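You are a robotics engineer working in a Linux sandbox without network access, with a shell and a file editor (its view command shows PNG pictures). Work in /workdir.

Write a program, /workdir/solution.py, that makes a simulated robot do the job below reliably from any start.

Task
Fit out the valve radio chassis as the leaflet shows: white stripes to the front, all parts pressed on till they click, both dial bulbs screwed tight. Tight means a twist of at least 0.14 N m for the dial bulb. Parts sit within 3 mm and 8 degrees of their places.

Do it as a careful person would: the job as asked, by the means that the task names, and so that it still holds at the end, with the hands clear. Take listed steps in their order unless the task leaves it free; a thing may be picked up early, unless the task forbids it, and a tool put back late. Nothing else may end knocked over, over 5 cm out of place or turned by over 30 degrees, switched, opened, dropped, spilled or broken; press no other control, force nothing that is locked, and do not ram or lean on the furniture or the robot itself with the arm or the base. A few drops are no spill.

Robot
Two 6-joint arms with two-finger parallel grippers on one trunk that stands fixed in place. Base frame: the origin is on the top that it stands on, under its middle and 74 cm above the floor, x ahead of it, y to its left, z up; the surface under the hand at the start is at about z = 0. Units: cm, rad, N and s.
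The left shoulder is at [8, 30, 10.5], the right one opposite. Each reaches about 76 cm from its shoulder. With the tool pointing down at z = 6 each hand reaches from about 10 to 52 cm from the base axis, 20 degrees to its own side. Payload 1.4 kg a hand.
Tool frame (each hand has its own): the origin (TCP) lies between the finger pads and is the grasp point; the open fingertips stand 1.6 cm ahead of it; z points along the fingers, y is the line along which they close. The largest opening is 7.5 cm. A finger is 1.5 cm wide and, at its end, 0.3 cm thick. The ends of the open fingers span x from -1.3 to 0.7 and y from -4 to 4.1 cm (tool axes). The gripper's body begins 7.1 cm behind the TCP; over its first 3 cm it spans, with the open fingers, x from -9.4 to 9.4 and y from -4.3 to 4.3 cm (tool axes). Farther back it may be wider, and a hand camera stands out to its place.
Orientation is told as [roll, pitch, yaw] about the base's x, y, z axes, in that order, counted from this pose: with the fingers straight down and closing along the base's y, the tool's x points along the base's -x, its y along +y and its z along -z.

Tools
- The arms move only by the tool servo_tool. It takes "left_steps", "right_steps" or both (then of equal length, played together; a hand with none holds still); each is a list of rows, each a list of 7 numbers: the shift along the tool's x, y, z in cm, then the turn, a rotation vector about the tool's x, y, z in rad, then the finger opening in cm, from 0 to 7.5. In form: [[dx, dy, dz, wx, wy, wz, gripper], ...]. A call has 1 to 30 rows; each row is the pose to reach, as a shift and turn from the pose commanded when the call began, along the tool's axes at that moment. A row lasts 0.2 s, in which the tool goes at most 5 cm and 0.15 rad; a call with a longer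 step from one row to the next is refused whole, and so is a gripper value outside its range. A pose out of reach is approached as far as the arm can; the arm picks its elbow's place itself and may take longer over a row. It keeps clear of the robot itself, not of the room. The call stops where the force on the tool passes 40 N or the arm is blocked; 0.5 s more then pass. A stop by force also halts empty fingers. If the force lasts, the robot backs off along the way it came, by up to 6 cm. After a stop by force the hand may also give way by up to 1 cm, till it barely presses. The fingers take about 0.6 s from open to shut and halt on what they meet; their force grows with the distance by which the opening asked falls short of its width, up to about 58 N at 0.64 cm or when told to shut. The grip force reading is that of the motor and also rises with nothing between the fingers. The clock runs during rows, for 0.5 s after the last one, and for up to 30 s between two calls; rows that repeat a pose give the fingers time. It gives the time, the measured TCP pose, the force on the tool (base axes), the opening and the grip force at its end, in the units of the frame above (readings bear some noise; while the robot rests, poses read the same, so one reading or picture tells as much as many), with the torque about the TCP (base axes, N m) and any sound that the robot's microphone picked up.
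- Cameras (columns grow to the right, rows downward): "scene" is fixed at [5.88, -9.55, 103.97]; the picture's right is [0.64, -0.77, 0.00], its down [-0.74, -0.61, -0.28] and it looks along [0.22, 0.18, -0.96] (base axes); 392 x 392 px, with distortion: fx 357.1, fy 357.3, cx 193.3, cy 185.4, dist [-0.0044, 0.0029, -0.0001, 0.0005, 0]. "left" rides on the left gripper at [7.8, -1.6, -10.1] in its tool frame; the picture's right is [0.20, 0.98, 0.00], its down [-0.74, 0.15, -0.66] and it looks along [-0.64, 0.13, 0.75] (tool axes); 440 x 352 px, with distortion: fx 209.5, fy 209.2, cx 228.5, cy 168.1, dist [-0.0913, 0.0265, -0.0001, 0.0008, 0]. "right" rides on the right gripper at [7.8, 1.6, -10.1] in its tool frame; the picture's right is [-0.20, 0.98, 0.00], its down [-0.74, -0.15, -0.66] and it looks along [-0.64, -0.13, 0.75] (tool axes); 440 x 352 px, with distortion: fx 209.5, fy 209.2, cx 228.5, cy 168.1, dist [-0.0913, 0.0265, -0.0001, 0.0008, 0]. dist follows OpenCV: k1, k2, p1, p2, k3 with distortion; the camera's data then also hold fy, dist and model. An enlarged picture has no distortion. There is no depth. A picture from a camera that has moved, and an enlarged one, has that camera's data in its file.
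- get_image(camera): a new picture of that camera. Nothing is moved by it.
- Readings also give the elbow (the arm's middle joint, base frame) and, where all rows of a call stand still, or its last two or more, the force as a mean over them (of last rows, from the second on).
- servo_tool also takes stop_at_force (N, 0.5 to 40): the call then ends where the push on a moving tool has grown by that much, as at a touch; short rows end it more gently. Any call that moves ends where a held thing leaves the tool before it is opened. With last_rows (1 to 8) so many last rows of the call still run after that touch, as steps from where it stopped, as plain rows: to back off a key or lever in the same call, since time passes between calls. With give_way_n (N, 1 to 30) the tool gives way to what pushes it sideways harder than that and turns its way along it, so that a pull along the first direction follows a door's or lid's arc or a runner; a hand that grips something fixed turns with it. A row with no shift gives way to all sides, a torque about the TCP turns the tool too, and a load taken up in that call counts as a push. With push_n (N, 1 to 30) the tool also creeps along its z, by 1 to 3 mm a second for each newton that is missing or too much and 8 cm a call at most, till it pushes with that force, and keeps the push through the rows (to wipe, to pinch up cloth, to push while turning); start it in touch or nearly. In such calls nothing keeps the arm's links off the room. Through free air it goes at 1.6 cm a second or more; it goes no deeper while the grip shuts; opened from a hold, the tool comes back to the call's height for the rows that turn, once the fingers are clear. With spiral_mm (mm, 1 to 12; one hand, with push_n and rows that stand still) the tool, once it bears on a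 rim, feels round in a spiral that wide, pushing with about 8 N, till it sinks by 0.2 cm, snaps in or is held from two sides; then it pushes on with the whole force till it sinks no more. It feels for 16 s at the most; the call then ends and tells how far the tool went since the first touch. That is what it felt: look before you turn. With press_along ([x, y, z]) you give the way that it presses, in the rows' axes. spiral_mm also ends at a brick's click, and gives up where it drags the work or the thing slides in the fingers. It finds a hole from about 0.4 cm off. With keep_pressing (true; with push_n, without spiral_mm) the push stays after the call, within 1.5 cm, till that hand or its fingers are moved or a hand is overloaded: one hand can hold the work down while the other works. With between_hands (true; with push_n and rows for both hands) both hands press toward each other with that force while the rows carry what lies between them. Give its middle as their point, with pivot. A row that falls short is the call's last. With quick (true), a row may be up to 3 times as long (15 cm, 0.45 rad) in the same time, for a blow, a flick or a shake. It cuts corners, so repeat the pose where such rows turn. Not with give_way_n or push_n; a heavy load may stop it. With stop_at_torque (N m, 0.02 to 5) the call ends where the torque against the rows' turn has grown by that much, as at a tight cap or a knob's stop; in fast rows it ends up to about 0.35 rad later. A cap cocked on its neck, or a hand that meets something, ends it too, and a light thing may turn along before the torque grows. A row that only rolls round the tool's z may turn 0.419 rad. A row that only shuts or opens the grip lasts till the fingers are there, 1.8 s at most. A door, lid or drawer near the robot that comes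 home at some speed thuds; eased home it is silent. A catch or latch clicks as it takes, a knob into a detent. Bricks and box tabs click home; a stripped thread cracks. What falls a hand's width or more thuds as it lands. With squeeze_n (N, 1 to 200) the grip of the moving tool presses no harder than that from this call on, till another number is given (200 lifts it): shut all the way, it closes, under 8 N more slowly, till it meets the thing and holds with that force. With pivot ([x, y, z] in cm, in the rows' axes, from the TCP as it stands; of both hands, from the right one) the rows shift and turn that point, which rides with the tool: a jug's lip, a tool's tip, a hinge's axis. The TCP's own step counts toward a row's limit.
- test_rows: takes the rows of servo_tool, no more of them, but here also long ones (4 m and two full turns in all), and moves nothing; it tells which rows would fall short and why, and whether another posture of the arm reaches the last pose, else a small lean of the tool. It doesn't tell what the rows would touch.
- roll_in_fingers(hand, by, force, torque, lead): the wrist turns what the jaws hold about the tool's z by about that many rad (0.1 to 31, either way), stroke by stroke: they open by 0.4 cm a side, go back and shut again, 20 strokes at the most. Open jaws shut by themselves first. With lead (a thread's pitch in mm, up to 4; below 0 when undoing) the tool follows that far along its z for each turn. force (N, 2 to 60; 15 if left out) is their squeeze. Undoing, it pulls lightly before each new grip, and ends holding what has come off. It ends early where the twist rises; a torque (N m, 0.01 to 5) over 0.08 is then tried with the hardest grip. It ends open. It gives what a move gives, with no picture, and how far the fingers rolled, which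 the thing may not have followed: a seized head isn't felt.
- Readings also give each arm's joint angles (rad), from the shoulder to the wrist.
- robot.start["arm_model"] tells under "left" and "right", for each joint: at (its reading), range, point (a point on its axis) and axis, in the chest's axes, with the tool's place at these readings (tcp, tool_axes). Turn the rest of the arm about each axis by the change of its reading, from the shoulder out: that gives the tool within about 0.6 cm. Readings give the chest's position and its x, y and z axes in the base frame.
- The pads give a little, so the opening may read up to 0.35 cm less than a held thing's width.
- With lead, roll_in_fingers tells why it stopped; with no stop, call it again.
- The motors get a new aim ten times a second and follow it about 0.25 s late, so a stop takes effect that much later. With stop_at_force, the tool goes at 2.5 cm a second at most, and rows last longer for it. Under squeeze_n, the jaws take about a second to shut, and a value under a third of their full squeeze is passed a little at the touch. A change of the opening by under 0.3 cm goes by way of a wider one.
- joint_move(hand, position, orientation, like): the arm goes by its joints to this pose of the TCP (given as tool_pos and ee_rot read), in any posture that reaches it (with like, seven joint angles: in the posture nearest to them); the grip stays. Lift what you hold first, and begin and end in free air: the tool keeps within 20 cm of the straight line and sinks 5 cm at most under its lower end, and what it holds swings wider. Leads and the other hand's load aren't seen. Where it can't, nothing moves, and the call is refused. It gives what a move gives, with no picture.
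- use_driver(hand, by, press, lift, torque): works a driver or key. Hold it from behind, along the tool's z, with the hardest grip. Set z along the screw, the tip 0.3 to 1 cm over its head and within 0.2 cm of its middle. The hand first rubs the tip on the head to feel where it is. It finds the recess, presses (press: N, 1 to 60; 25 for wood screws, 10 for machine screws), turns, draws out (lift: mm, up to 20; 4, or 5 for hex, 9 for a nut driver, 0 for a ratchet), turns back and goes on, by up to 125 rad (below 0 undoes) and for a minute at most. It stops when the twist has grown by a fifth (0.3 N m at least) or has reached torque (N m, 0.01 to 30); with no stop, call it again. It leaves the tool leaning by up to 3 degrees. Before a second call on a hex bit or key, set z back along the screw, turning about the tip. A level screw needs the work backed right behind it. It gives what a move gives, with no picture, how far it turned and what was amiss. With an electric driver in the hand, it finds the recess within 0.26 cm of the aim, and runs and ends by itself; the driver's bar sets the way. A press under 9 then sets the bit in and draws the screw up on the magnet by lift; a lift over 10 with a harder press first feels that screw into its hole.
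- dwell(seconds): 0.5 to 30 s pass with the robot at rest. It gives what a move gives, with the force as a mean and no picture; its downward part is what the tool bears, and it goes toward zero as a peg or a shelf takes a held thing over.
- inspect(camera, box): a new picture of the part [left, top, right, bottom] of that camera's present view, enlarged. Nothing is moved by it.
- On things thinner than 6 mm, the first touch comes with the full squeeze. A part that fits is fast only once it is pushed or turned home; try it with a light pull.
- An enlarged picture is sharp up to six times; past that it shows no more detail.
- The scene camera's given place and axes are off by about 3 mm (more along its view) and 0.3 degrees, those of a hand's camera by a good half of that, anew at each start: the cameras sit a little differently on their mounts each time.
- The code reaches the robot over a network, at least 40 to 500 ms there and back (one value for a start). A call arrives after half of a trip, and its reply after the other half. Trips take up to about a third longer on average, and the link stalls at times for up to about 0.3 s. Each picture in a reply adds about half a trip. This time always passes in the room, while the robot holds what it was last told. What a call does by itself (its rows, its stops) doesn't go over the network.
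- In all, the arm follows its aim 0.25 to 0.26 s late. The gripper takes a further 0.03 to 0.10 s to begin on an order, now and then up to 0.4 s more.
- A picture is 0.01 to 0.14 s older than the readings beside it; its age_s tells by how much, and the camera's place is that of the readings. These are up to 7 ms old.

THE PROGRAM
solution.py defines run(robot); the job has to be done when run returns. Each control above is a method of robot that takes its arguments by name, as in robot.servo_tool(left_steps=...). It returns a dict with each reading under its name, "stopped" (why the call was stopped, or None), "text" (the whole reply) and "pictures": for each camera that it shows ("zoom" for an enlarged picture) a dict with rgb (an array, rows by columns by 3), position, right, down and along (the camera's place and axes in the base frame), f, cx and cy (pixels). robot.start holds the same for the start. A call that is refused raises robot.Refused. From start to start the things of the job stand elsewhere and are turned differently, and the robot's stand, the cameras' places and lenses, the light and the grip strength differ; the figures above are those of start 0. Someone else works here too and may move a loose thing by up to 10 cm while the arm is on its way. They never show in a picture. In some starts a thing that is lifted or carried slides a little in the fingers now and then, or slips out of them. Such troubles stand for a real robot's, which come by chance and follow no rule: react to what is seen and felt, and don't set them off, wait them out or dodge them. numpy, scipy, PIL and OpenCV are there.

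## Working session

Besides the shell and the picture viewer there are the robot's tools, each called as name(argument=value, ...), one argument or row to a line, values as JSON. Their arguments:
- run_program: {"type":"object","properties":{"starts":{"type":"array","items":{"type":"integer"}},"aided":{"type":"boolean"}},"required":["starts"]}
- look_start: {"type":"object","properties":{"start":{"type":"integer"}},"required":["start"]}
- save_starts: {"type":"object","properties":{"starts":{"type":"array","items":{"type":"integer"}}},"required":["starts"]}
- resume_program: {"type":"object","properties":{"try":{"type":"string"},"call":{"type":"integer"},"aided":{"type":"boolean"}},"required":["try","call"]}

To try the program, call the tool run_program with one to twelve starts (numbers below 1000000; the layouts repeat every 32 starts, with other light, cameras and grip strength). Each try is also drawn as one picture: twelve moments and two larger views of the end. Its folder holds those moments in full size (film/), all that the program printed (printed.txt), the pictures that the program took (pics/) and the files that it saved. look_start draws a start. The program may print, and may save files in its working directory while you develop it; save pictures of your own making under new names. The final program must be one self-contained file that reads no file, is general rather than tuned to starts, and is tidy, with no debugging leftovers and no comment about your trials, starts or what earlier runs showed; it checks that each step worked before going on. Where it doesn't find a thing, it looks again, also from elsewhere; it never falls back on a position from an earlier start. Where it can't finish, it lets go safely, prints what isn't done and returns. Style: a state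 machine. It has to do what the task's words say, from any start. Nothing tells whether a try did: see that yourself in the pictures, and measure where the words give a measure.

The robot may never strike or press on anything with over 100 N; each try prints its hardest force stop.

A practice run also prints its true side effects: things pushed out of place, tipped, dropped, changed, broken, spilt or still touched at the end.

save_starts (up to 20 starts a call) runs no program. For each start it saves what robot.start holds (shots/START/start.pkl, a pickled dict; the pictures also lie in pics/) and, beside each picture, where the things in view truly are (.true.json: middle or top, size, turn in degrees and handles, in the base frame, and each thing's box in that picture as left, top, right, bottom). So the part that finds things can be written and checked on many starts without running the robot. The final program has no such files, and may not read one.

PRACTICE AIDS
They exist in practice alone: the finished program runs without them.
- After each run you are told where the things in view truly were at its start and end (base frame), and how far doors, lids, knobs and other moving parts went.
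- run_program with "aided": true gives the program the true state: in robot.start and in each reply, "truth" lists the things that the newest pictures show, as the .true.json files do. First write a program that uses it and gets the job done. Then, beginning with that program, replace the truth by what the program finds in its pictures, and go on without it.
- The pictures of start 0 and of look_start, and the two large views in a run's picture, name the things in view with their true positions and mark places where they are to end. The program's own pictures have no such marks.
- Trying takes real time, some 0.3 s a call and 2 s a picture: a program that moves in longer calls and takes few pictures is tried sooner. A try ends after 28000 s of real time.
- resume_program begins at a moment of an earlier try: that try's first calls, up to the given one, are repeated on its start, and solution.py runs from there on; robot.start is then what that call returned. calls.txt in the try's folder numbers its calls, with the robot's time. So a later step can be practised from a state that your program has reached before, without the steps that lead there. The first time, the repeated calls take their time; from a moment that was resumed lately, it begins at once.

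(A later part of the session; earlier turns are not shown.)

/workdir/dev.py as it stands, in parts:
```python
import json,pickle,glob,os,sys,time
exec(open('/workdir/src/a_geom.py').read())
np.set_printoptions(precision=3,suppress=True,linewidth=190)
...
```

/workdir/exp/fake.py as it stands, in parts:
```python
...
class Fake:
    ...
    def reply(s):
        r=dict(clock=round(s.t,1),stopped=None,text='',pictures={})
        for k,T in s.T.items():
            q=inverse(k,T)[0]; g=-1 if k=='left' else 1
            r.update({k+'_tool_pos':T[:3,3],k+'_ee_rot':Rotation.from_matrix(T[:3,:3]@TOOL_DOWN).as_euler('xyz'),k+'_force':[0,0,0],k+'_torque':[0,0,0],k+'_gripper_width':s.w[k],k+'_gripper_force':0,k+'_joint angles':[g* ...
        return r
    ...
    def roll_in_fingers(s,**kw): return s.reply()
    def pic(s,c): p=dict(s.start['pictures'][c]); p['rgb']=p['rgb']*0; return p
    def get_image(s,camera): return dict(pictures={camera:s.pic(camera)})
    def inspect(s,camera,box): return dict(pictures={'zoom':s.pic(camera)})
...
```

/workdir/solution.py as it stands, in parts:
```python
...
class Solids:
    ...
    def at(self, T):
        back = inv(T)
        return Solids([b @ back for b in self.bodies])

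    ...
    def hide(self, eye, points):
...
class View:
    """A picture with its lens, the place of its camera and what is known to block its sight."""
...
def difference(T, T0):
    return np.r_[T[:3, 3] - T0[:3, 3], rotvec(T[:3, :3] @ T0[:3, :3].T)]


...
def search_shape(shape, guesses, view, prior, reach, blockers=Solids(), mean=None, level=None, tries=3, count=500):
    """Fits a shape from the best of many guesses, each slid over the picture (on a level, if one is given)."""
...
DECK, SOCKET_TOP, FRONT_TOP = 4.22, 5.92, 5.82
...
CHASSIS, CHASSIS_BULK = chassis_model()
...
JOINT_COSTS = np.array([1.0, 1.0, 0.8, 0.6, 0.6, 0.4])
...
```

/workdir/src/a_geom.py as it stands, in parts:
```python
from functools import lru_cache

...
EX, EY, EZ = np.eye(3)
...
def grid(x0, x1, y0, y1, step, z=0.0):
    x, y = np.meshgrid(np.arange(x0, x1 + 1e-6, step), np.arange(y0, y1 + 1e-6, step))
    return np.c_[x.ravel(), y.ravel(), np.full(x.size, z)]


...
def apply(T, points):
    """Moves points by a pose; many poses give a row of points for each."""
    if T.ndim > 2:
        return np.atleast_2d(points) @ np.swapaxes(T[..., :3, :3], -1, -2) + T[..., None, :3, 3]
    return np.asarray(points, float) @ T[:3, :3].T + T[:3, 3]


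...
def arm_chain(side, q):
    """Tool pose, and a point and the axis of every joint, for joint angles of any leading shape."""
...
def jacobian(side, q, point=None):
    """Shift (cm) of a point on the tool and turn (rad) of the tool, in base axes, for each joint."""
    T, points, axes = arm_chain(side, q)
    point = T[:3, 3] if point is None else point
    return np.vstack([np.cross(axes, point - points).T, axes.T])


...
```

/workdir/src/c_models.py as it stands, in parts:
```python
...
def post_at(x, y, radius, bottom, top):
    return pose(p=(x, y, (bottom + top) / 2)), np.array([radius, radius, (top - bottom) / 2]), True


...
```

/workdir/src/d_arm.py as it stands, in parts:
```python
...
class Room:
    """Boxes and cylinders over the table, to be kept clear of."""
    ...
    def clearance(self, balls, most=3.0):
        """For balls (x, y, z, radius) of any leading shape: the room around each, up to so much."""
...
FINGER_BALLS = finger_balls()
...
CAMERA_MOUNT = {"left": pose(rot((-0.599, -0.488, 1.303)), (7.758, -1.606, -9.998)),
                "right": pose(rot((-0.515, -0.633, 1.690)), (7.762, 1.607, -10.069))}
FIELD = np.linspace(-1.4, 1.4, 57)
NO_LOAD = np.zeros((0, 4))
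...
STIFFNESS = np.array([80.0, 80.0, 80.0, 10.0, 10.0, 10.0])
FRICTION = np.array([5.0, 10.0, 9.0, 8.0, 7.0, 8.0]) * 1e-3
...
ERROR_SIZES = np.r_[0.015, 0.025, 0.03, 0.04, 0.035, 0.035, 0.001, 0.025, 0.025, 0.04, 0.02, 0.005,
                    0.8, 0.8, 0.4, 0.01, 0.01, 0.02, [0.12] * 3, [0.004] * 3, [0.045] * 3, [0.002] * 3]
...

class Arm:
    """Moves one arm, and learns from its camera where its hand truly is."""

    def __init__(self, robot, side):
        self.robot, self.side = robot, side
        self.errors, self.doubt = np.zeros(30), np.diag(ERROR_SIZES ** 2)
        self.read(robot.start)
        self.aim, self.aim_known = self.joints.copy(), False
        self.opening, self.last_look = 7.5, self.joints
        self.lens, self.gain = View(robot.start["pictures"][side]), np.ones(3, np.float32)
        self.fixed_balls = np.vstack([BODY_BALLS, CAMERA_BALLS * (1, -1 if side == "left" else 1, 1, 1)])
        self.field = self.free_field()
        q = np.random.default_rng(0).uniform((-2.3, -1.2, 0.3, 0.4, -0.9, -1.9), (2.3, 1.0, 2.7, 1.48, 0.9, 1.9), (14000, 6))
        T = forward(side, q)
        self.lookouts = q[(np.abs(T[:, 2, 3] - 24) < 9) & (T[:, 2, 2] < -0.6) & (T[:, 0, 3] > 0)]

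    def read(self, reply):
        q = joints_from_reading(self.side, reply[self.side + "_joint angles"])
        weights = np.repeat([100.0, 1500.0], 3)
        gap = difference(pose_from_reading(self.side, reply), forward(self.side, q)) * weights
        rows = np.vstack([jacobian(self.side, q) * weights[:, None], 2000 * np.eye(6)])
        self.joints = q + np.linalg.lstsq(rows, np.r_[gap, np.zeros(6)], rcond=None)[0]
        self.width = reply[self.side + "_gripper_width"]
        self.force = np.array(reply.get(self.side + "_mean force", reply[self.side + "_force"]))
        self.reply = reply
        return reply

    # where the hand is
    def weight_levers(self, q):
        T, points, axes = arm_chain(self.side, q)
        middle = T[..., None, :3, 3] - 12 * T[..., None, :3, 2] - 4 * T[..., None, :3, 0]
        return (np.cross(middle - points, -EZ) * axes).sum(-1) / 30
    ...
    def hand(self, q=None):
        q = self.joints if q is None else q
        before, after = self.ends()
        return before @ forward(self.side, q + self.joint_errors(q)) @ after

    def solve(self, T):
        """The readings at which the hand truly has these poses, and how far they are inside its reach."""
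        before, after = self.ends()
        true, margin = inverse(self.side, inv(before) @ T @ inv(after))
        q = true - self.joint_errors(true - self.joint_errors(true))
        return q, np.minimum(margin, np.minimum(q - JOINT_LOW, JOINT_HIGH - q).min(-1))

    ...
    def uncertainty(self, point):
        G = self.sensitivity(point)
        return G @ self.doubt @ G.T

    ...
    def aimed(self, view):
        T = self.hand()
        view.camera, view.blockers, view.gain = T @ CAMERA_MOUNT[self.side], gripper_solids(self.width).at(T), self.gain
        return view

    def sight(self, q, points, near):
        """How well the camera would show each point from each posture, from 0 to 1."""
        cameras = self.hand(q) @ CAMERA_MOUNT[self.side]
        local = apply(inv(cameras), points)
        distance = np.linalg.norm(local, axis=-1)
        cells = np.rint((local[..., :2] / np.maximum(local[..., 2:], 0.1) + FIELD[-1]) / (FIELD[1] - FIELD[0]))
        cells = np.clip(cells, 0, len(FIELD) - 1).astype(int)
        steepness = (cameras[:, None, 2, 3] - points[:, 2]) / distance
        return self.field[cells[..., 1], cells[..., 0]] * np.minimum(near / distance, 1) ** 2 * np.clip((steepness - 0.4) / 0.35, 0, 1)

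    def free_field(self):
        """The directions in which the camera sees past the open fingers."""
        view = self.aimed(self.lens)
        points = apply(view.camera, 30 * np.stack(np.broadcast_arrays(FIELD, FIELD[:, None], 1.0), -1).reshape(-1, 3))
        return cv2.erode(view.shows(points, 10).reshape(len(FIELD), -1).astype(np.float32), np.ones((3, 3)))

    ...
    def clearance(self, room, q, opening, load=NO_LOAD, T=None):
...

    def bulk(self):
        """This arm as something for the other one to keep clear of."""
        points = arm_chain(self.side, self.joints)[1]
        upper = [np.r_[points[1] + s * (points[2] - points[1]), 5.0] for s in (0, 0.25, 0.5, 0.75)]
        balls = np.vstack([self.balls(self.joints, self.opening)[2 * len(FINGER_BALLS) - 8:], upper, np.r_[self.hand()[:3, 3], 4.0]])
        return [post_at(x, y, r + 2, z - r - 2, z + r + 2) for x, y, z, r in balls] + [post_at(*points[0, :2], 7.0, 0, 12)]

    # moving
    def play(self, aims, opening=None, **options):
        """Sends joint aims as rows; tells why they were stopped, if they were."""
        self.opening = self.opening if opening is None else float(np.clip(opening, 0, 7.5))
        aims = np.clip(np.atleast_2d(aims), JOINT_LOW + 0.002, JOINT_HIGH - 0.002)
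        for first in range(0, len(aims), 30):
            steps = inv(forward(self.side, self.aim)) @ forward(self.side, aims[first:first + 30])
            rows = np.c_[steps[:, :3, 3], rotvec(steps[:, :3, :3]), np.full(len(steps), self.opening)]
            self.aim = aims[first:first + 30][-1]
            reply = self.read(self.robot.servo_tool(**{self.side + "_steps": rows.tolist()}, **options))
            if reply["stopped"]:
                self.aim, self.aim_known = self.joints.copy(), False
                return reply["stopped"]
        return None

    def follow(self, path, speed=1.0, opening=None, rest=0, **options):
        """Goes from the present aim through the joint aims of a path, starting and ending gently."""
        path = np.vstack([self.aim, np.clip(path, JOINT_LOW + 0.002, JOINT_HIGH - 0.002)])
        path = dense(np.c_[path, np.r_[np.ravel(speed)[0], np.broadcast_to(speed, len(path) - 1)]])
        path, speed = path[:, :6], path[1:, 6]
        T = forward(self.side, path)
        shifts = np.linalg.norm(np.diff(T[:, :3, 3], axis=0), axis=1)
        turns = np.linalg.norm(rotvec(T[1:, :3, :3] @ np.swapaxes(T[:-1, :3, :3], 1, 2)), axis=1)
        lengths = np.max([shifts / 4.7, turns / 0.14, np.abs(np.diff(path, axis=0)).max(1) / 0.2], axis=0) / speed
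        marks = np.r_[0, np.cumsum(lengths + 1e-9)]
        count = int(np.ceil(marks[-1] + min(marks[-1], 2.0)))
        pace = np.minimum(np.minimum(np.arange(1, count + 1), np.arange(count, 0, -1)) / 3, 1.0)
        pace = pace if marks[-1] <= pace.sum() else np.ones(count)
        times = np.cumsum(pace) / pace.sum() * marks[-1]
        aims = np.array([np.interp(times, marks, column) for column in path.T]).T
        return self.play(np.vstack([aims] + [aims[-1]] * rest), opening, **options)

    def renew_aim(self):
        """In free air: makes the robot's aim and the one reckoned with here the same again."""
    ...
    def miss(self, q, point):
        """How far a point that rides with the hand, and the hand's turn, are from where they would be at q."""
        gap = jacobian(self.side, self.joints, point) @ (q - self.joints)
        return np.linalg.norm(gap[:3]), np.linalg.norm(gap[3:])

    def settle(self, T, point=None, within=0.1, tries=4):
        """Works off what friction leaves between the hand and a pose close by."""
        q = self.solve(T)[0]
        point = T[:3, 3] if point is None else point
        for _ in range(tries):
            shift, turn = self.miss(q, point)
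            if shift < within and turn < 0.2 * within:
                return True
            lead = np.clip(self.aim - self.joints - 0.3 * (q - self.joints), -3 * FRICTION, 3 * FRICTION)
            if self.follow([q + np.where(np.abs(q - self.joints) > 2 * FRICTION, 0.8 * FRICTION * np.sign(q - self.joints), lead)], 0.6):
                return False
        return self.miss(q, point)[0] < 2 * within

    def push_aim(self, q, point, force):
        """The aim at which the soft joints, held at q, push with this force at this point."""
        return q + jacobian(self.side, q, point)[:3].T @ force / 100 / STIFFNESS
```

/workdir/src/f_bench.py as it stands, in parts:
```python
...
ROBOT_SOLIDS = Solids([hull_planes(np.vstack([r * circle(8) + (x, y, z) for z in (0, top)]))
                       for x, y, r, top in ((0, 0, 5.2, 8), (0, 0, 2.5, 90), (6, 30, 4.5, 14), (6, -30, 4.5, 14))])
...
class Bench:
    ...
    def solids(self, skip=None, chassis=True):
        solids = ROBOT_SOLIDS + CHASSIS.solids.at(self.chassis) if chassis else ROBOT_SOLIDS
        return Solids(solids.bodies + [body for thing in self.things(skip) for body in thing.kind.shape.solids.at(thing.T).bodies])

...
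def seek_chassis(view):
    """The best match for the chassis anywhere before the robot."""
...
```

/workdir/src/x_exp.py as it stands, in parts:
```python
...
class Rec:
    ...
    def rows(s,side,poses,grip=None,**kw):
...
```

```bash
cd /workdir && python - <<'E'
import re
s=open('src/d_arm.py').read()
old=s[s.index('    def sight(self, q, points, near):'):s.index('    def free_field(self):')]
new='''    def sight(self, q, spots, near):
        """How well the camera would show spots (point and normal) from each posture, from 0 to 1."""
        cameras, spots = (self.hand(q) @ CAMERA_MOUNT[self.side]).astype(np.float32), spots.astype(np.float32)
        rays = spots[:, :3] - cameras[:, None, :3, 3]
        local, distance = rays @ cameras[:, :3, :3], np.linalg.norm(rays, axis=-1)
        cells = (local[..., :2] / np.maximum(local[..., 2:], 0.1) + FIELD[-1]) / (FIELD[1] - FIELD[0])
        cells = np.clip(cells + 0.5, 0, len(FIELD) - 1).astype(np.int16)
        facing = np.clip(-(rays * spots[:, 3:6]).sum(-1) / distance / 0.4 - 0.85, 0, 1)
        return self.field[cells[..., 1], cells[..., 0]] * np.minimum(near / distance, 1) ** 2 * facing

'''
s=s.replace(old,new)
old=s[s.index('    def bulk(self):'):s.index('    # moving')]
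new='''    def bulk(self, q):
        """This arm as something for the other one to keep clear of."""
        points = arm_chain(self.side, q)[1]
        upper = [np.r_[points[1] + s * (points[2] - points[1]), 5.0] for s in (0, 0.25, 0.5, 0.75)]
        balls = np.vstack([self.balls(q, 7.5)[2 * len(FINGER_BALLS) - 8:], upper, np.r_[self.hand(q)[:3, 3], 4.0]])
        return [post_at(x, y, r + 2, z - r - 2, z + r + 2) for x, y, z, r in balls] + [post_at(*points[0, :2], 7.0, 0, 12)]

'''
s=s.replace(old,new)
open('src/d_arm.py','w').write(s)
E
grep -h -o "stopped[^\"]\{0,160\}" runs/*/printed.txt runs/*/out.txt | sort | uniq -c | sort -rn | head; grep -h -E "heard|left the|blocked|force" runs/0{08,09,10,11}*/out.txt | grep -o "\[['\"].*" | sort | uniq -c | sort -rn | head -12 | cut -c1-220; grep -h "shut\|turn" runs/011*/out.txt | head -44 | cut -c1-150
```

```text
      2 stopped', 'text', 'clock', 'left_tool_pos', 'left_ee_rot', 'left_force', 'left_mean force', 'left_torque', 'left_gripper_width', 'left_gripper_force', 'left_joint angl
      1 stopped: the jaws are shut, and hold nothing']
      1 stopped: the jaws are shut, and hold nothing
      1 stopped: the grip shut on nothing']
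      1 stopped: the grip shut on nothing
      1 stopped', 'text', 'taken', 'pictures']) ['left']
      1 stopped', 'text', 'left hand would fall short', 'pictures'])
      1 stopped', 'text', '2.80 times; it has an f, cx and cy of its own', 'truth', 'pictures'])
      8 ['heard: snap']
  shut t26.4 at [-0.01 -0.01 -0.01] [ 0.1  0.1 -0.1] F [-1. -0.  1.] w 1.35 
  shut 8 t45.5 roll -0.02 lead [  0.   5.  10. -15.   1.  -0.] F [1. 2. 3.] Mz 0.04 w 1.42 9.5 z 8.54 [(7.1, -68.0, 0, {})] 
     turn t48.1 roll 0.43 lead [ -6.   0.  13. -16.   5.  16.] F [1. 3. 3.] Mz 0.05 w 1.42 9.8 z 8.55 [(7.0, -96.0, 0, {})] 
     turn t50.6 roll 0.90 lead [ -4.  -4.  16. -16.  11.  11.] F [2. 3. 4.] Mz 0.04 w 1.42 9.4 z 8.47 [(7.0, -125.0, 0, {})] 
     turn t53.1 roll 1.38 lead [-4. -2. 12. -4.  7. 13.] F [2. 3. 3.] Mz 0.07 w 1.42 9.8 z 8.41 [(7.0, -153.0, 0, {})] 
  shut 8 t66.0 roll -1.38 lead [  5. -15.   5.  -5.   3.  -5.] F [ 1.  1. -0.] Mz -0.02 w 1.42 7.8 z 8.12 [(7.0, -153.0, 0, {})] 
     turn t69.3 roll -0.45 lead [-7. 22. -9.  5. -7. 15.] F [-1. -1.  1.] Mz 0.05 w 1.42 7.9 z 8.13 [(7.0, 151.0, 0, {})] 
     turn t72.5 roll 0.44 lead [ -4.  -4.  20. -17.   3.  13.] F [1. 4. 4.] Mz 0.02 w 1.42 6.8 z 8.13 [(7.0, 92.0, 0, {})] 
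     turn t75.6 roll 1.39 lead [-3. -1. 13. -5.  0.  7.] F [2. 2. 3.] Mz 0.04 w 1.42 7.4 z 8.02 [(6.9, 34.0, 0, {})] 
  shut 8 t89.4 roll -1.38 lead [  3. -15.  -1.  -8.  -2.  -5.] F [1. 1. 0.] Mz -0.02 w 1.43 7.3 z 8.06 [(6.9, 34.0, 0, {})] 
     turn t92.7 roll -0.45 lead [-6. 19. -3. -4. -6. 11.] F [-1. -2.  1.] Mz 0.04 w 1.43 7.0 z 8.09 [(6.9, -22.0, 0, {})] 
     turn t95.8 roll 0.45 lead [ -5.  -2.  19. -19.   2.  12.] F [1. 3. 3.] Mz 0.0 w 1.43 7.4 z 8.08 [(6.9, -80.0, 0, {})] 
     turn t98.9 roll 1.38 lead [ -4.  -3.  18. -10.   2.  13.] F [1. 1. 3.] Mz 0.05 w 1.43 7.4 z 7.97 [(6.8, -137.0, 0, {})] 
  shut 8 t113.7 roll -1.38 lead [  3. -15.  -6.   2.  -4.  -4.] F [ 1. -0. -0.] Mz -0.01 w 1.41 7.0 z 7.54 [(6.8, -137.0, 0, {})] 
     turn t117.1 roll -0.46 lead [-5. 19. -2. -5. -5. 17.] F [-2. -3.  1.] Mz 0.07 w 1.41 7.2 z 7.56 [(6.8, 168.0, 0, {})] 
     turn t120.2 roll 0.44 lead [ -5.  -1.  20. -21.   5.  14.] F [1. 2. 3.] Mz 0.05 w 1.41 6.7 z 7.59 [(6.8, 112.0, 0, {})] 
     turn t123.3 roll 1.38 lead [ -2.  -2.  19. -10.   6.  14.] F [2. 2. 4.] Mz 0.08 w 1.41 7.2 z 7.49 [(6.8, 55.0, 0, {})] 
  shut 8 t138.0 roll -1.38 lead [  3. -12.  -4.  -4.   3.  -5.] F [ 0.  0. -0.] Mz -0.01 w 1.42 7.6 z 7.70 [(6.8, 55.0, 0, {})] 
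     turn t141.3 roll -0.46 lead [-6. 22. -1. -3. -4. 17.] F [-2. -2.  2.] Mz 0.08 w 1.42 7.6 z 7.72 [(6.7, 0.0, 0, {})] 
     turn t144.4 roll 0.45 lead [ -6.   5.  16. -12.  -2.  10.] F [1. 2. 4.] Mz 0.05 w 1.42 7.4 z 7.69 [(6.7, -58.0, 0, {})] 
     turn t147.6 roll 1.38 lead [ -1.   0.  19. -10.   3.  11.] F [2. 2. 4.] Mz 0.05 w 1.42 7.2 z 7.59 [(6.7, -115.0, 0, {})] 
  shut 12 t161.7 roll -1.38 lead [  2. -16.  -1.   1.  -4.  -2.] F [ 0.  1. -0.] Mz 0.02 w 1.4 8.9 z 7.52 [(6.7, -115.0, 0, {})] 
     turn t165.0 roll -0.45 lead [-7. 19. -3. -2. -5. 14.] F [-2. -1.  2.] Mz 0.05 w 1.4 9.4 z 7.55 [(6.6, -170.0, 0, {})] 
     turn t168.1 roll 0.44 lead [-6.  5.  9. -9.  3. 15.] F [0. 1. 2.] Mz 0.04 w 1.4 9.1 z 7.54 [(6.6, 134.0, 0, {})] 
     turn t171.2 roll 1.38 lead [-4. -1. 16. -8.  2. 13.] F [2. 2. 4.] Mz 0.05 w 1.4 9.2 z 7.50 [(6.6, 77.0, 0, {})] 
  shut 16 t185.4 roll -1.38 lead [  3. -16.  -2.  -0.  -4.  -8.] F [ 1.  1. -0.] Mz -0.07 w 1.58 17.6 z 7.46 [(6.6, 77.0, 0, {})] 
     turn t188.7 roll -0.45 lead [-7. 17. -6. 14. -0. 13.] F [-1. -1.  1.] Mz 0.07 w 1.59 17.2 z 7.35 [(6.6, 77.0, 0, {})] 
     turn t191.8 roll 0.44 lead [-5. -5. 16. -4. -4. 20.] F [1. 2. 2.] Mz 0.15 w 1.59 18.0 z 7.30 [(6.6, 77.0, 0, {})] 
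     turn t194.9 roll 1.37 lead [ -5. -11.  15.  -3.   4.  21.] F [2. 3. 2.] Mz 0.16 w 1.59 17.2 z 7.10 [(6.6, 77.0, 0, {})] 
  shut 20 t208.0 roll -1.38 lead [ 5. -9. -7.  3. -3. -4.] F [ 1.  0. -0.] Mz -0.05 w 1.59 18.1 z 7.15 [(6.6, 77.0, 0, {})] 
     turn t211.4 roll -0.46 lead [-6. 15.  1. -6. -5. 20.] F [-2. -2.  2.] Mz 0.09 w 1.6 20.5 z 7.11 [(6.6, 77.0, 0, {})] 
     turn t214.5 roll 0.43 lead [-5. -2. 13. -9.  3. 25.] F [2. 3. 3.] Mz 0.13 w 1.6 21.4 z 6.99 [(6.6, 77.0, 0, {})] 
     turn t217.6 roll 1.37 lead [ -5. -10.  18.  -6.   7.  24.] F [1. 2. 2.] Mz 0.11 w 1.59 20.0 z 6.82 [(6.6, 77.0, 0, {})] 
  shut 25 t231.5 roll -1.38 lead [  5. -17.  -4.  -4.   2.  -1.] F [ 1.  1. -0.] Mz -0.03 w 1.57 22.4 z 6.66 [(6.6, 77.0, 0, {})] 
     turn t234.8 roll -0.47 lead [-5. 16. -3. -5. -4. 27.] F [-0. -1.  1.] Mz 0.16 w 1.57 25.9 z 6.63 [(6.6, 77.0, 0, {})] 
     turn t238.0 roll 0.43 lead [-6. -1. 10. -8.  4. 29.] F [0. 0. 2.] Mz 0.16 w 1.57 25.9 z 6.54 [(6.6, 77.0, 0, {})] 
     turn t241.1 roll 1.37 lead [-6. -6. 12. -0.  6. 23.] F [2. 4. 3.] Mz 0.18 w 1.57 25.9 z 6.38 [(6.6, 77.0, 0, {})] 
  shut 30 t255.1 roll -1.38 lead [  1. -14.   3.  -6.  -4.  -7.] F [1. 1. 0.] Mz -0.05 w 1.6 29.8 z 6.40 [(6.6, 77.0, 0, {})] 
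     turn t258.4 roll -0.47 lead [ -6.  13.   4. -10.  -2.  29.] F [-1. -3.  1.] Mz 0.19 w 1.6 30.4 z 6.39 [(6.6, 77.0, 0, {})] 
     turn t261.6 roll 0.43 lead [ -5.  -4.  19. -16.   5.  30.] F [2. 3. 3.] Mz 0.21 w 1.6 30.2 z 6.33 [(6.6, 76.0, 0, {})] 
     turn t264.7 roll 1.37 lead [-6. -7. 17. -5.  7. 28.] F [1. 3. 3.] Mz 0.21 w 1.6 30.4 z 6.18 [(6.6, 76.0, 0, {})] 
  shut 40 t277.4 roll -1.38 lead [ 3. -8.  1.  8.  7. -4.] F [1. 2. 0.] Mz -0.13 w 1.6 35.7 z 5.93 [(6.6, 76.0, 0, {})] 
     turn t280.7 roll -0.47 lead [-5. 19. -8. -6. -3. 36.] F [-1. -2.  2.] Mz 0.23 w 1.6 36.4 z 5.97 [(6.6, 76.0, 0, {})] 
     turn t283.8 roll 0.42 lead [-9.  3.  9. -9.  3. 38.] F [1. 4. 4.] Mz 0.32 w 1.6 36.5 z 5.97 [(6.6, 76.0, 0, {})] grep: runs/009*/out.txt: No such file or directory
```

```bash
cd /workdir && python - <<'E'
s=open('src/d_arm.py').read()
s=s.replace('''        self.errors, self.doubt = np.zeros(30), np.diag(ERROR_SIZES ** 2)
''','''        self.errors, self.doubt, self.snapped = np.zeros(30), np.diag(ERROR_SIZES ** 2), False
        self.parking = np.array([1.1 if side == "left" else -1.0, -0.5, 1.5, 1.0, 0, 0])
''')
s=s.replace('''        self.force = np.array(reply.get(self.side + "_mean force", reply[self.side + "_force"]))
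        self.reply = reply
        return reply
''','''        self.force = np.array(reply.get(self.side + "_mean force", reply[self.side + "_force"]))
        self.twist = reply[self.side + "_torque"][2]
        self.snapped |= any(line.startswith("heard") and ("snap" in line or "click" in line) for line in reply["text"].splitlines())
        return reply

    def parked(self):
        return np.abs(self.joints - self.parking).max() < 0.1
''')
s=s.replace('''        """Sends joint aims as rows; tells why they were stopped, if they were."""''','''        """Sends joint aims as rows."""''')
s=s.replace('''                return reply["stopped"]
        return None
''','''                raise Mishap(reply["stopped"])
''')
s=s.replace("        return self.play(np.vstack([aims] + [aims[-1]] * rest), opening, **options)","        self.play(np.vstack([aims] + [aims[-1]] * rest), opening, **options)")
old=s[s.index('    def settle(self'):]
new='''    def settle(self, T, point=None, within=0.1, tries=4):
        """Works off what friction leaves between the hand and a pose close by."""
        q = self.solve(T)[0]
        point = T[:3, 3] if point is None else point
        for _ in range(tries):
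            shift, turn = self.miss(q, point)
            if shift < within and turn < 0.2 * within:
                return
            lead = np.clip(self.aim - self.joints - 0.3 * (q - self.joints), -3 * FRICTION, 3 * FRICTION)
            self.follow([q + np.where(np.abs(q - self.joints) > 2 * FRICTION, 0.8 * FRICTION * np.sign(q - self.joints), lead)], 0.6)

    def glide(self, path, speed, push=0.0, point=None, rest=0):
        """Follows joint readings closely: the aims lead them by the joints' friction and by a growing push downwards."""
        lead, aims = np.clip(self.aim - self.joints, -3 * FRICTION, 3 * FRICTION), []
        for k, (before, q) in enumerate(zip(path, path[1:])):
            lead = lead + (FRICTION * np.sign(q - before) - lead) * np.clip(np.abs(q - before) / 0.002 - 0.3, 0, 0.6)
            aims.append(q + lead + self.give(q, point, push * ((k + 1) / (len(path) - 1)) ** 2))
        self.follow(aims, speed, rest=rest)

    def give(self, q, point, push):
        """How far the soft joints give way when a point on the hand pushes down so hard."""
        return jacobian(self.side, q, point)[2] * -push / 100 / STIFFNESS

    def grip(self, opening, squeeze=200):
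        self.play([self.aim] * 3, opening, squeeze_n=squeeze)
'''
s=s.replace(old,new)
s=s.replace('''class Arm:
''','''class Mishap(Exception):
    """A move ended otherwise than it was meant to."""


class Arm:
''')
open('src/d_arm.py','w').write(s)
E
cat > src/h_job.py <<'E'


# ---------------------------------------------------------------- the job
class State(Enum):
    (FIND_CHASSIS, CALIBRATE, SURVEY, CHOOSE, SEARCH, INSPECT, APPROACH, GRIP, CARRY, SET_DOWN, INSERT, PRESS, RELEASE,
     SCREW, CHECK, RECOVER, FINISH, DONE) = range(18)


def upward(points):
    return np.c_[points, np.tile(EZ, (len(points), 1))]


class Fitter:
    """The state machine. Each state is the method of its name, and returns the state that comes next."""

    def __init__(self, robot):
        self.robot, self.bench = robot, Bench()
        self.arms = [Arm(robot, side) for side in ("left", "right")]
        self.arm, self.views = self.arms[0], []

    def run(self):
        state = State.FIND_CHASSIS
        while state is not State.DONE:
            try:
                state = getattr(self, state.name.lower())()
            except (Mishap, self.robot.Refused) as mishap:
                print(f"{state.name.lower()}: {mishap}")
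                state = State.RECOVER

    # getting about
    def other(self, arm):
        return self.arms[arm is self.arms[0]]

    def room(self, arm, skip=None):
        other = self.other(arm)
        return Room(self.bench.bulk(skip) + other.bulk(other.parking))

    def travel(self, arm, goal, room, load=NO_LOAD):
        """Moves an arm along a clear way; tells whether there was one."""
        way = route(arm, room, goal, arm.width, load)
        if way is not None:
            self.arm = arm
            arm.follow(*way)
            if not arm.aim_known:
                arm.renew_aim()
        return way is not None

    def park(self, arm):
        other = self.other(arm)
        return arm.parked() or self.travel(arm, arm.parking, Room(self.bench.bulk() + other.bulk(other.joints)))

    def go(self, arm, goal):
        return self.park(self.other(arm)) and self.travel(arm, goal, self.room(arm))

    def look_out(self, arms, spots, needs, near, skip=None):
        """Takes a camera to where it best shows the spots that need looking at. Tells how well it shows each."""
        offers, solids = [], self.bench.solids(skip)
        for arm in arms:
            ease = arm.novelty * (1 if self.other(arm).parked() else 0.6)
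            ease = ease / (1 + 0.1 * np.linalg.norm((arm.lookouts - arm.joints) * JOINT_COSTS, axis=1))
            worth = np.concatenate([arm.sight(q, spots, near) @ needs for q in np.array_split(arm.lookouts, 1 + len(spots) // 80)])
            best = np.argsort(-worth * ease)[:200]
            best = best[arm.clearance(self.room(arm), arm.lookouts[best], 7.5).min(1) > 1.6][:10 + 600 // len(spots)]
            eyes = (arm.hand(arm.lookouts[best]) @ CAMERA_MOUNT[arm.side])[:, :3, 3]
            for k, eye, seen in zip(best, eyes, arm.sight(arm.lookouts[best], spots, near)):
                seen[seen > 0] *= ~solids.hide(eye, spots[seen > 0, :3] + 0.2 * spots[seen > 0, 3:6])
                offers.append((seen @ needs * ease[k], arm, arm.lookouts[k], seen))
        for _, arm, q, seen in sorted(offers, key=lambda offer: -offer[0])[:6]:
            arm.novelty *= 1 - 0.8 * np.exp(-(((arm.lookouts - q) * JOINT_COSTS) ** 2).sum(1) / 0.5)
            if self.go(arm, q):
                return seen
        raise Mishap("no way to a place to look from")

    def sight_chassis(self, view, reach=30, blockers=None):
        """Learns from the chassis in a picture where the hand truly is; tells whether it was seen."""
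        arm, T = self.arm, self.bench.chassis
        blockers = self.bench.solids(chassis=False) if blockers is None else blockers
        fit = search_shape(CHASSIS, [T], view, arm.uncertainty(T[:3, 3]), reach, blockers, T)
        seen = fit.score > 0.3 and fit.count > 100 and fit.surprise < 6
        if seen:
            arm.learn(fit, T)
            arm.aimed(view)
        return seen

    # the states
    def find_chassis(self):
        for arm in self.arms:
            self.park(arm)
        fit = seek_chassis(View(self.robot.get_image(camera="scene")["pictures"]["scene"]))
        spots = upward(grid(15, 40, -30, 55, 4, DECK))
        needs = np.ones(len(spots))
        for _ in range(8):
            if fit.score > 0.38 and fit.count > 150:
                self.bench.chassis = fit.T
                return State.CALIBRATE
            needs *= 1 - 0.8 * self.look_out(self.arms, spots, needs, 35)
            fit = seek_chassis(self.arm.look())
        return State.FINISH

    def calibrate(self):
        spots, self.views = upward(apply(self.bench.chassis, grid(-8, 8, -14, 14, 4, SOCKET_TOP))), []
        for arm in self.arms:
            nears = [30, 20, 15]
            for _ in range(5):
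                if nears:
                    self.look_out([arm], spots, np.ones(len(spots)), nears[0])
                    view = arm.look()
                    if self.sight_chassis(view, 60 if len(nears) == 3 else 40):
                        self.views.append(view)
                        nears.pop(0)
            if len(nears) == 3:
                return State.FIND_CHASSIS
        return State.SURVEY

    def survey(self):
        spots = upward(self.bench.cells(3))
        needs = np.ones(len(spots))
        for _ in range(13):
            needs *= 1 - 0.85 * self.look_out(self.arms, spots, needs, 32)
            self.views.append(self.arm.look())
            self.sight_chassis(self.views[-1], 20)
        return State.FINISH

    def recover(self):
        return State.DONE

    def finish(self):
        return State.DONE


def run(robot):
    Fitter(robot).run()
E
cat > exp/dbg.py <<'E'


# ---- development logging
import pickle,time
np.set_printoptions(precision=2,suppress=True,linewidth=190)
OUT=open('out.txt','w',buffering=1); LOGF=open('log.pk','wb'); NOW=dict(clock=0,n=0,state='',view=None,truth=None,call=0)
def say(*a): print(*a,file=OUT)
def dump(**d): pickle.dump(d,LOGF); LOGF.flush()
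def deg(d): return np.asarray(d)*[1,1,1,57.3,57.3,57.3]
def snapshot(f):
    b=f.bench
    return dict(chassis=b.chassis,furniture=[(FURNITURE.index(t.kind),t.T) for t in b.furniture],parts=[(t.kind.name,t.T,t.seat is not None) for t in b.parts],
                arms=[dict(errors=a.errors,doubt=a.doubt,joints=a.joints,gain=a.gain,width=a.width) for a in f.arms])
def flush_view():
    if NOW['view']:
        v,d=NOW['view']; NOW['view']=None
        dump(name=d.pop('state'),png=cv2.imencode('.png',v.rgb)[1],camera=v.camera,focal=v.focal,centre=v.centre,dist=v.dist,blockers=v.blockers.bodies,gain=v.gain,**d)
class Spy:
    def __init__(s,robot): s.robot=robot; s.start=robot.start; s.Refused=robot.Refused
    def __getattr__(s,name):
        def call(**kw):
            flush_view(); r=getattr(s.robot,name)(**kw); NOW['call']+=1; NOW['clock']=r.get('clock',NOW['clock'])
            if name in('get_image','inspect'): NOW['truth']=r.get('truth')
            extra=[l for l in r['text'].split('\n') if l.startswith(('heard','stopped'))]
            if extra: say('      !',NOW['clock'],extra)
            return r
        return call
_look=Arm.look
def look(s,*a,**k):
    v=_look(s,*a,**k); NOW['n']+=1; NOW['view']=(v,dict(state=NOW['state'],n=NOW['n'],side=s.side,joints=s.joints,truth=NOW['truth'],fits=[])); return v
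Arm.look=look
_learn=Arm.learn
def learn(s,fit,T,*a):
    say('      learn %.2f n%d s%.1f'%(fit.score,fit.count,fit.surprise),deg(difference(fit.T,T))); return _learn(s,fit,T,*a)
Arm.learn=learn
_route=route
def route(arm,room,goal,*a):
    r=_route(arm,room,goal,*a)
    if r is None: say('      no route',arm.side,arm.joints,goal); dump(name='noroute',side=arm.side,joints=arm.joints,goal=goal,args=a,errors=arm.errors,room=room.__dict__)
    return r
_sc=Fitter.sight_chassis
def sc(s,*a,**k):
    r=_sc(s,*a,**k)
    if not r: say('      chassis not seen, view',NOW['n'])
    return r
Fitter.sight_chassis=sc
def spy_state(name):
    f=getattr(Fitter,name)
    def g(s):
        NOW['state']=name; task=getattr(s,'task',None)
        say('%s %s t%.0f call %d view %d cpu %.0f'%(name.upper(),task.kind.name if task else '',NOW['clock'],NOW['call'],NOW['n'],time.process_time()))
        if name in('choose','finish','search'): flush_view(); dump(name='snap',state=name,call=NOW['call'],**snapshot(s))
        try: return f(s)
        except Exception as e: say('   ##',repr(e)); raise
    setattr(Fitter,name,g)
for st in State:
    if hasattr(Fitter,st.name.lower()): spy_state(st.name.lower())
def run(robot):
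    try: Fitter(Spy(robot)).run()
    finally: flush_view()
E
python - <<'E'
import re
s=open('/workdir/src/a_geom.py').read()
s=s.replace("from functools import lru_cache","from enum import Enum\nfrom functools import lru_cache"); open('/workdir/src/a_geom.py','w').write(s)
s=open('/workdir/src/d_arm.py').read()
s=s.replace("& (T[:, 0, 3] > 0)]\n","& (T[:, 0, 3] > 0)]\n        self.novelty = np.ones(len(self.lookouts))\n"); open('/workdir/src/d_arm.py','w').write(s)
s=open('/workdir/src/f_bench.py').read()
s=s.replace("solids = ROBOT_SOLIDS + CHASSIS.solids.at(self.chassis) if chassis else ROBOT_SOLIDS","solids = ROBOT_SOLIDS + CHASSIS.solids.at(self.chassis) if chassis and self.chassis is not None else ROBOT_SOLIDS"); open('/workdir/src/f_bench.py','w').write(s)
s=open('/workdir/exp/fake.py').read()
s=s.replace("def pic(s,c): p=dict(s.start['pictures'][c]); p['rgb']=p['rgb']*0; return p","def pic(s,c): p=dict(s.start['pictures'][c]); return p").replace("return dict(pictures=","return dict(text='',pictures=")
open('/workdir/exp/fake.py','w').write(s)
E
rm src/x_exp.py; cat > build.sh <<'E'
cd /workdir; cat src/[a-h]_*.py exp/dbg.py "$@" > solution.py
E
cat > exp/fk1.py <<'E'
Fitter.sight_chassis=lambda *a,**k: True
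E
sh build.sh exp/fk1.py; time python exp/fake.py 5; cat tmp/fake/out.txt; sh build.sh
```

```text
FIND_CHASSIS  t0 call 0 view 0 cpu 2
CALIBRATE  t9 call 5 view 0 cpu 5
SURVEY  t44 call 19 view 6 cpu 6
FINISH  t116 call 49 view 19 cpu 15
real	0m14.839s
user	0m14.389s
sys	0m0.433s
```

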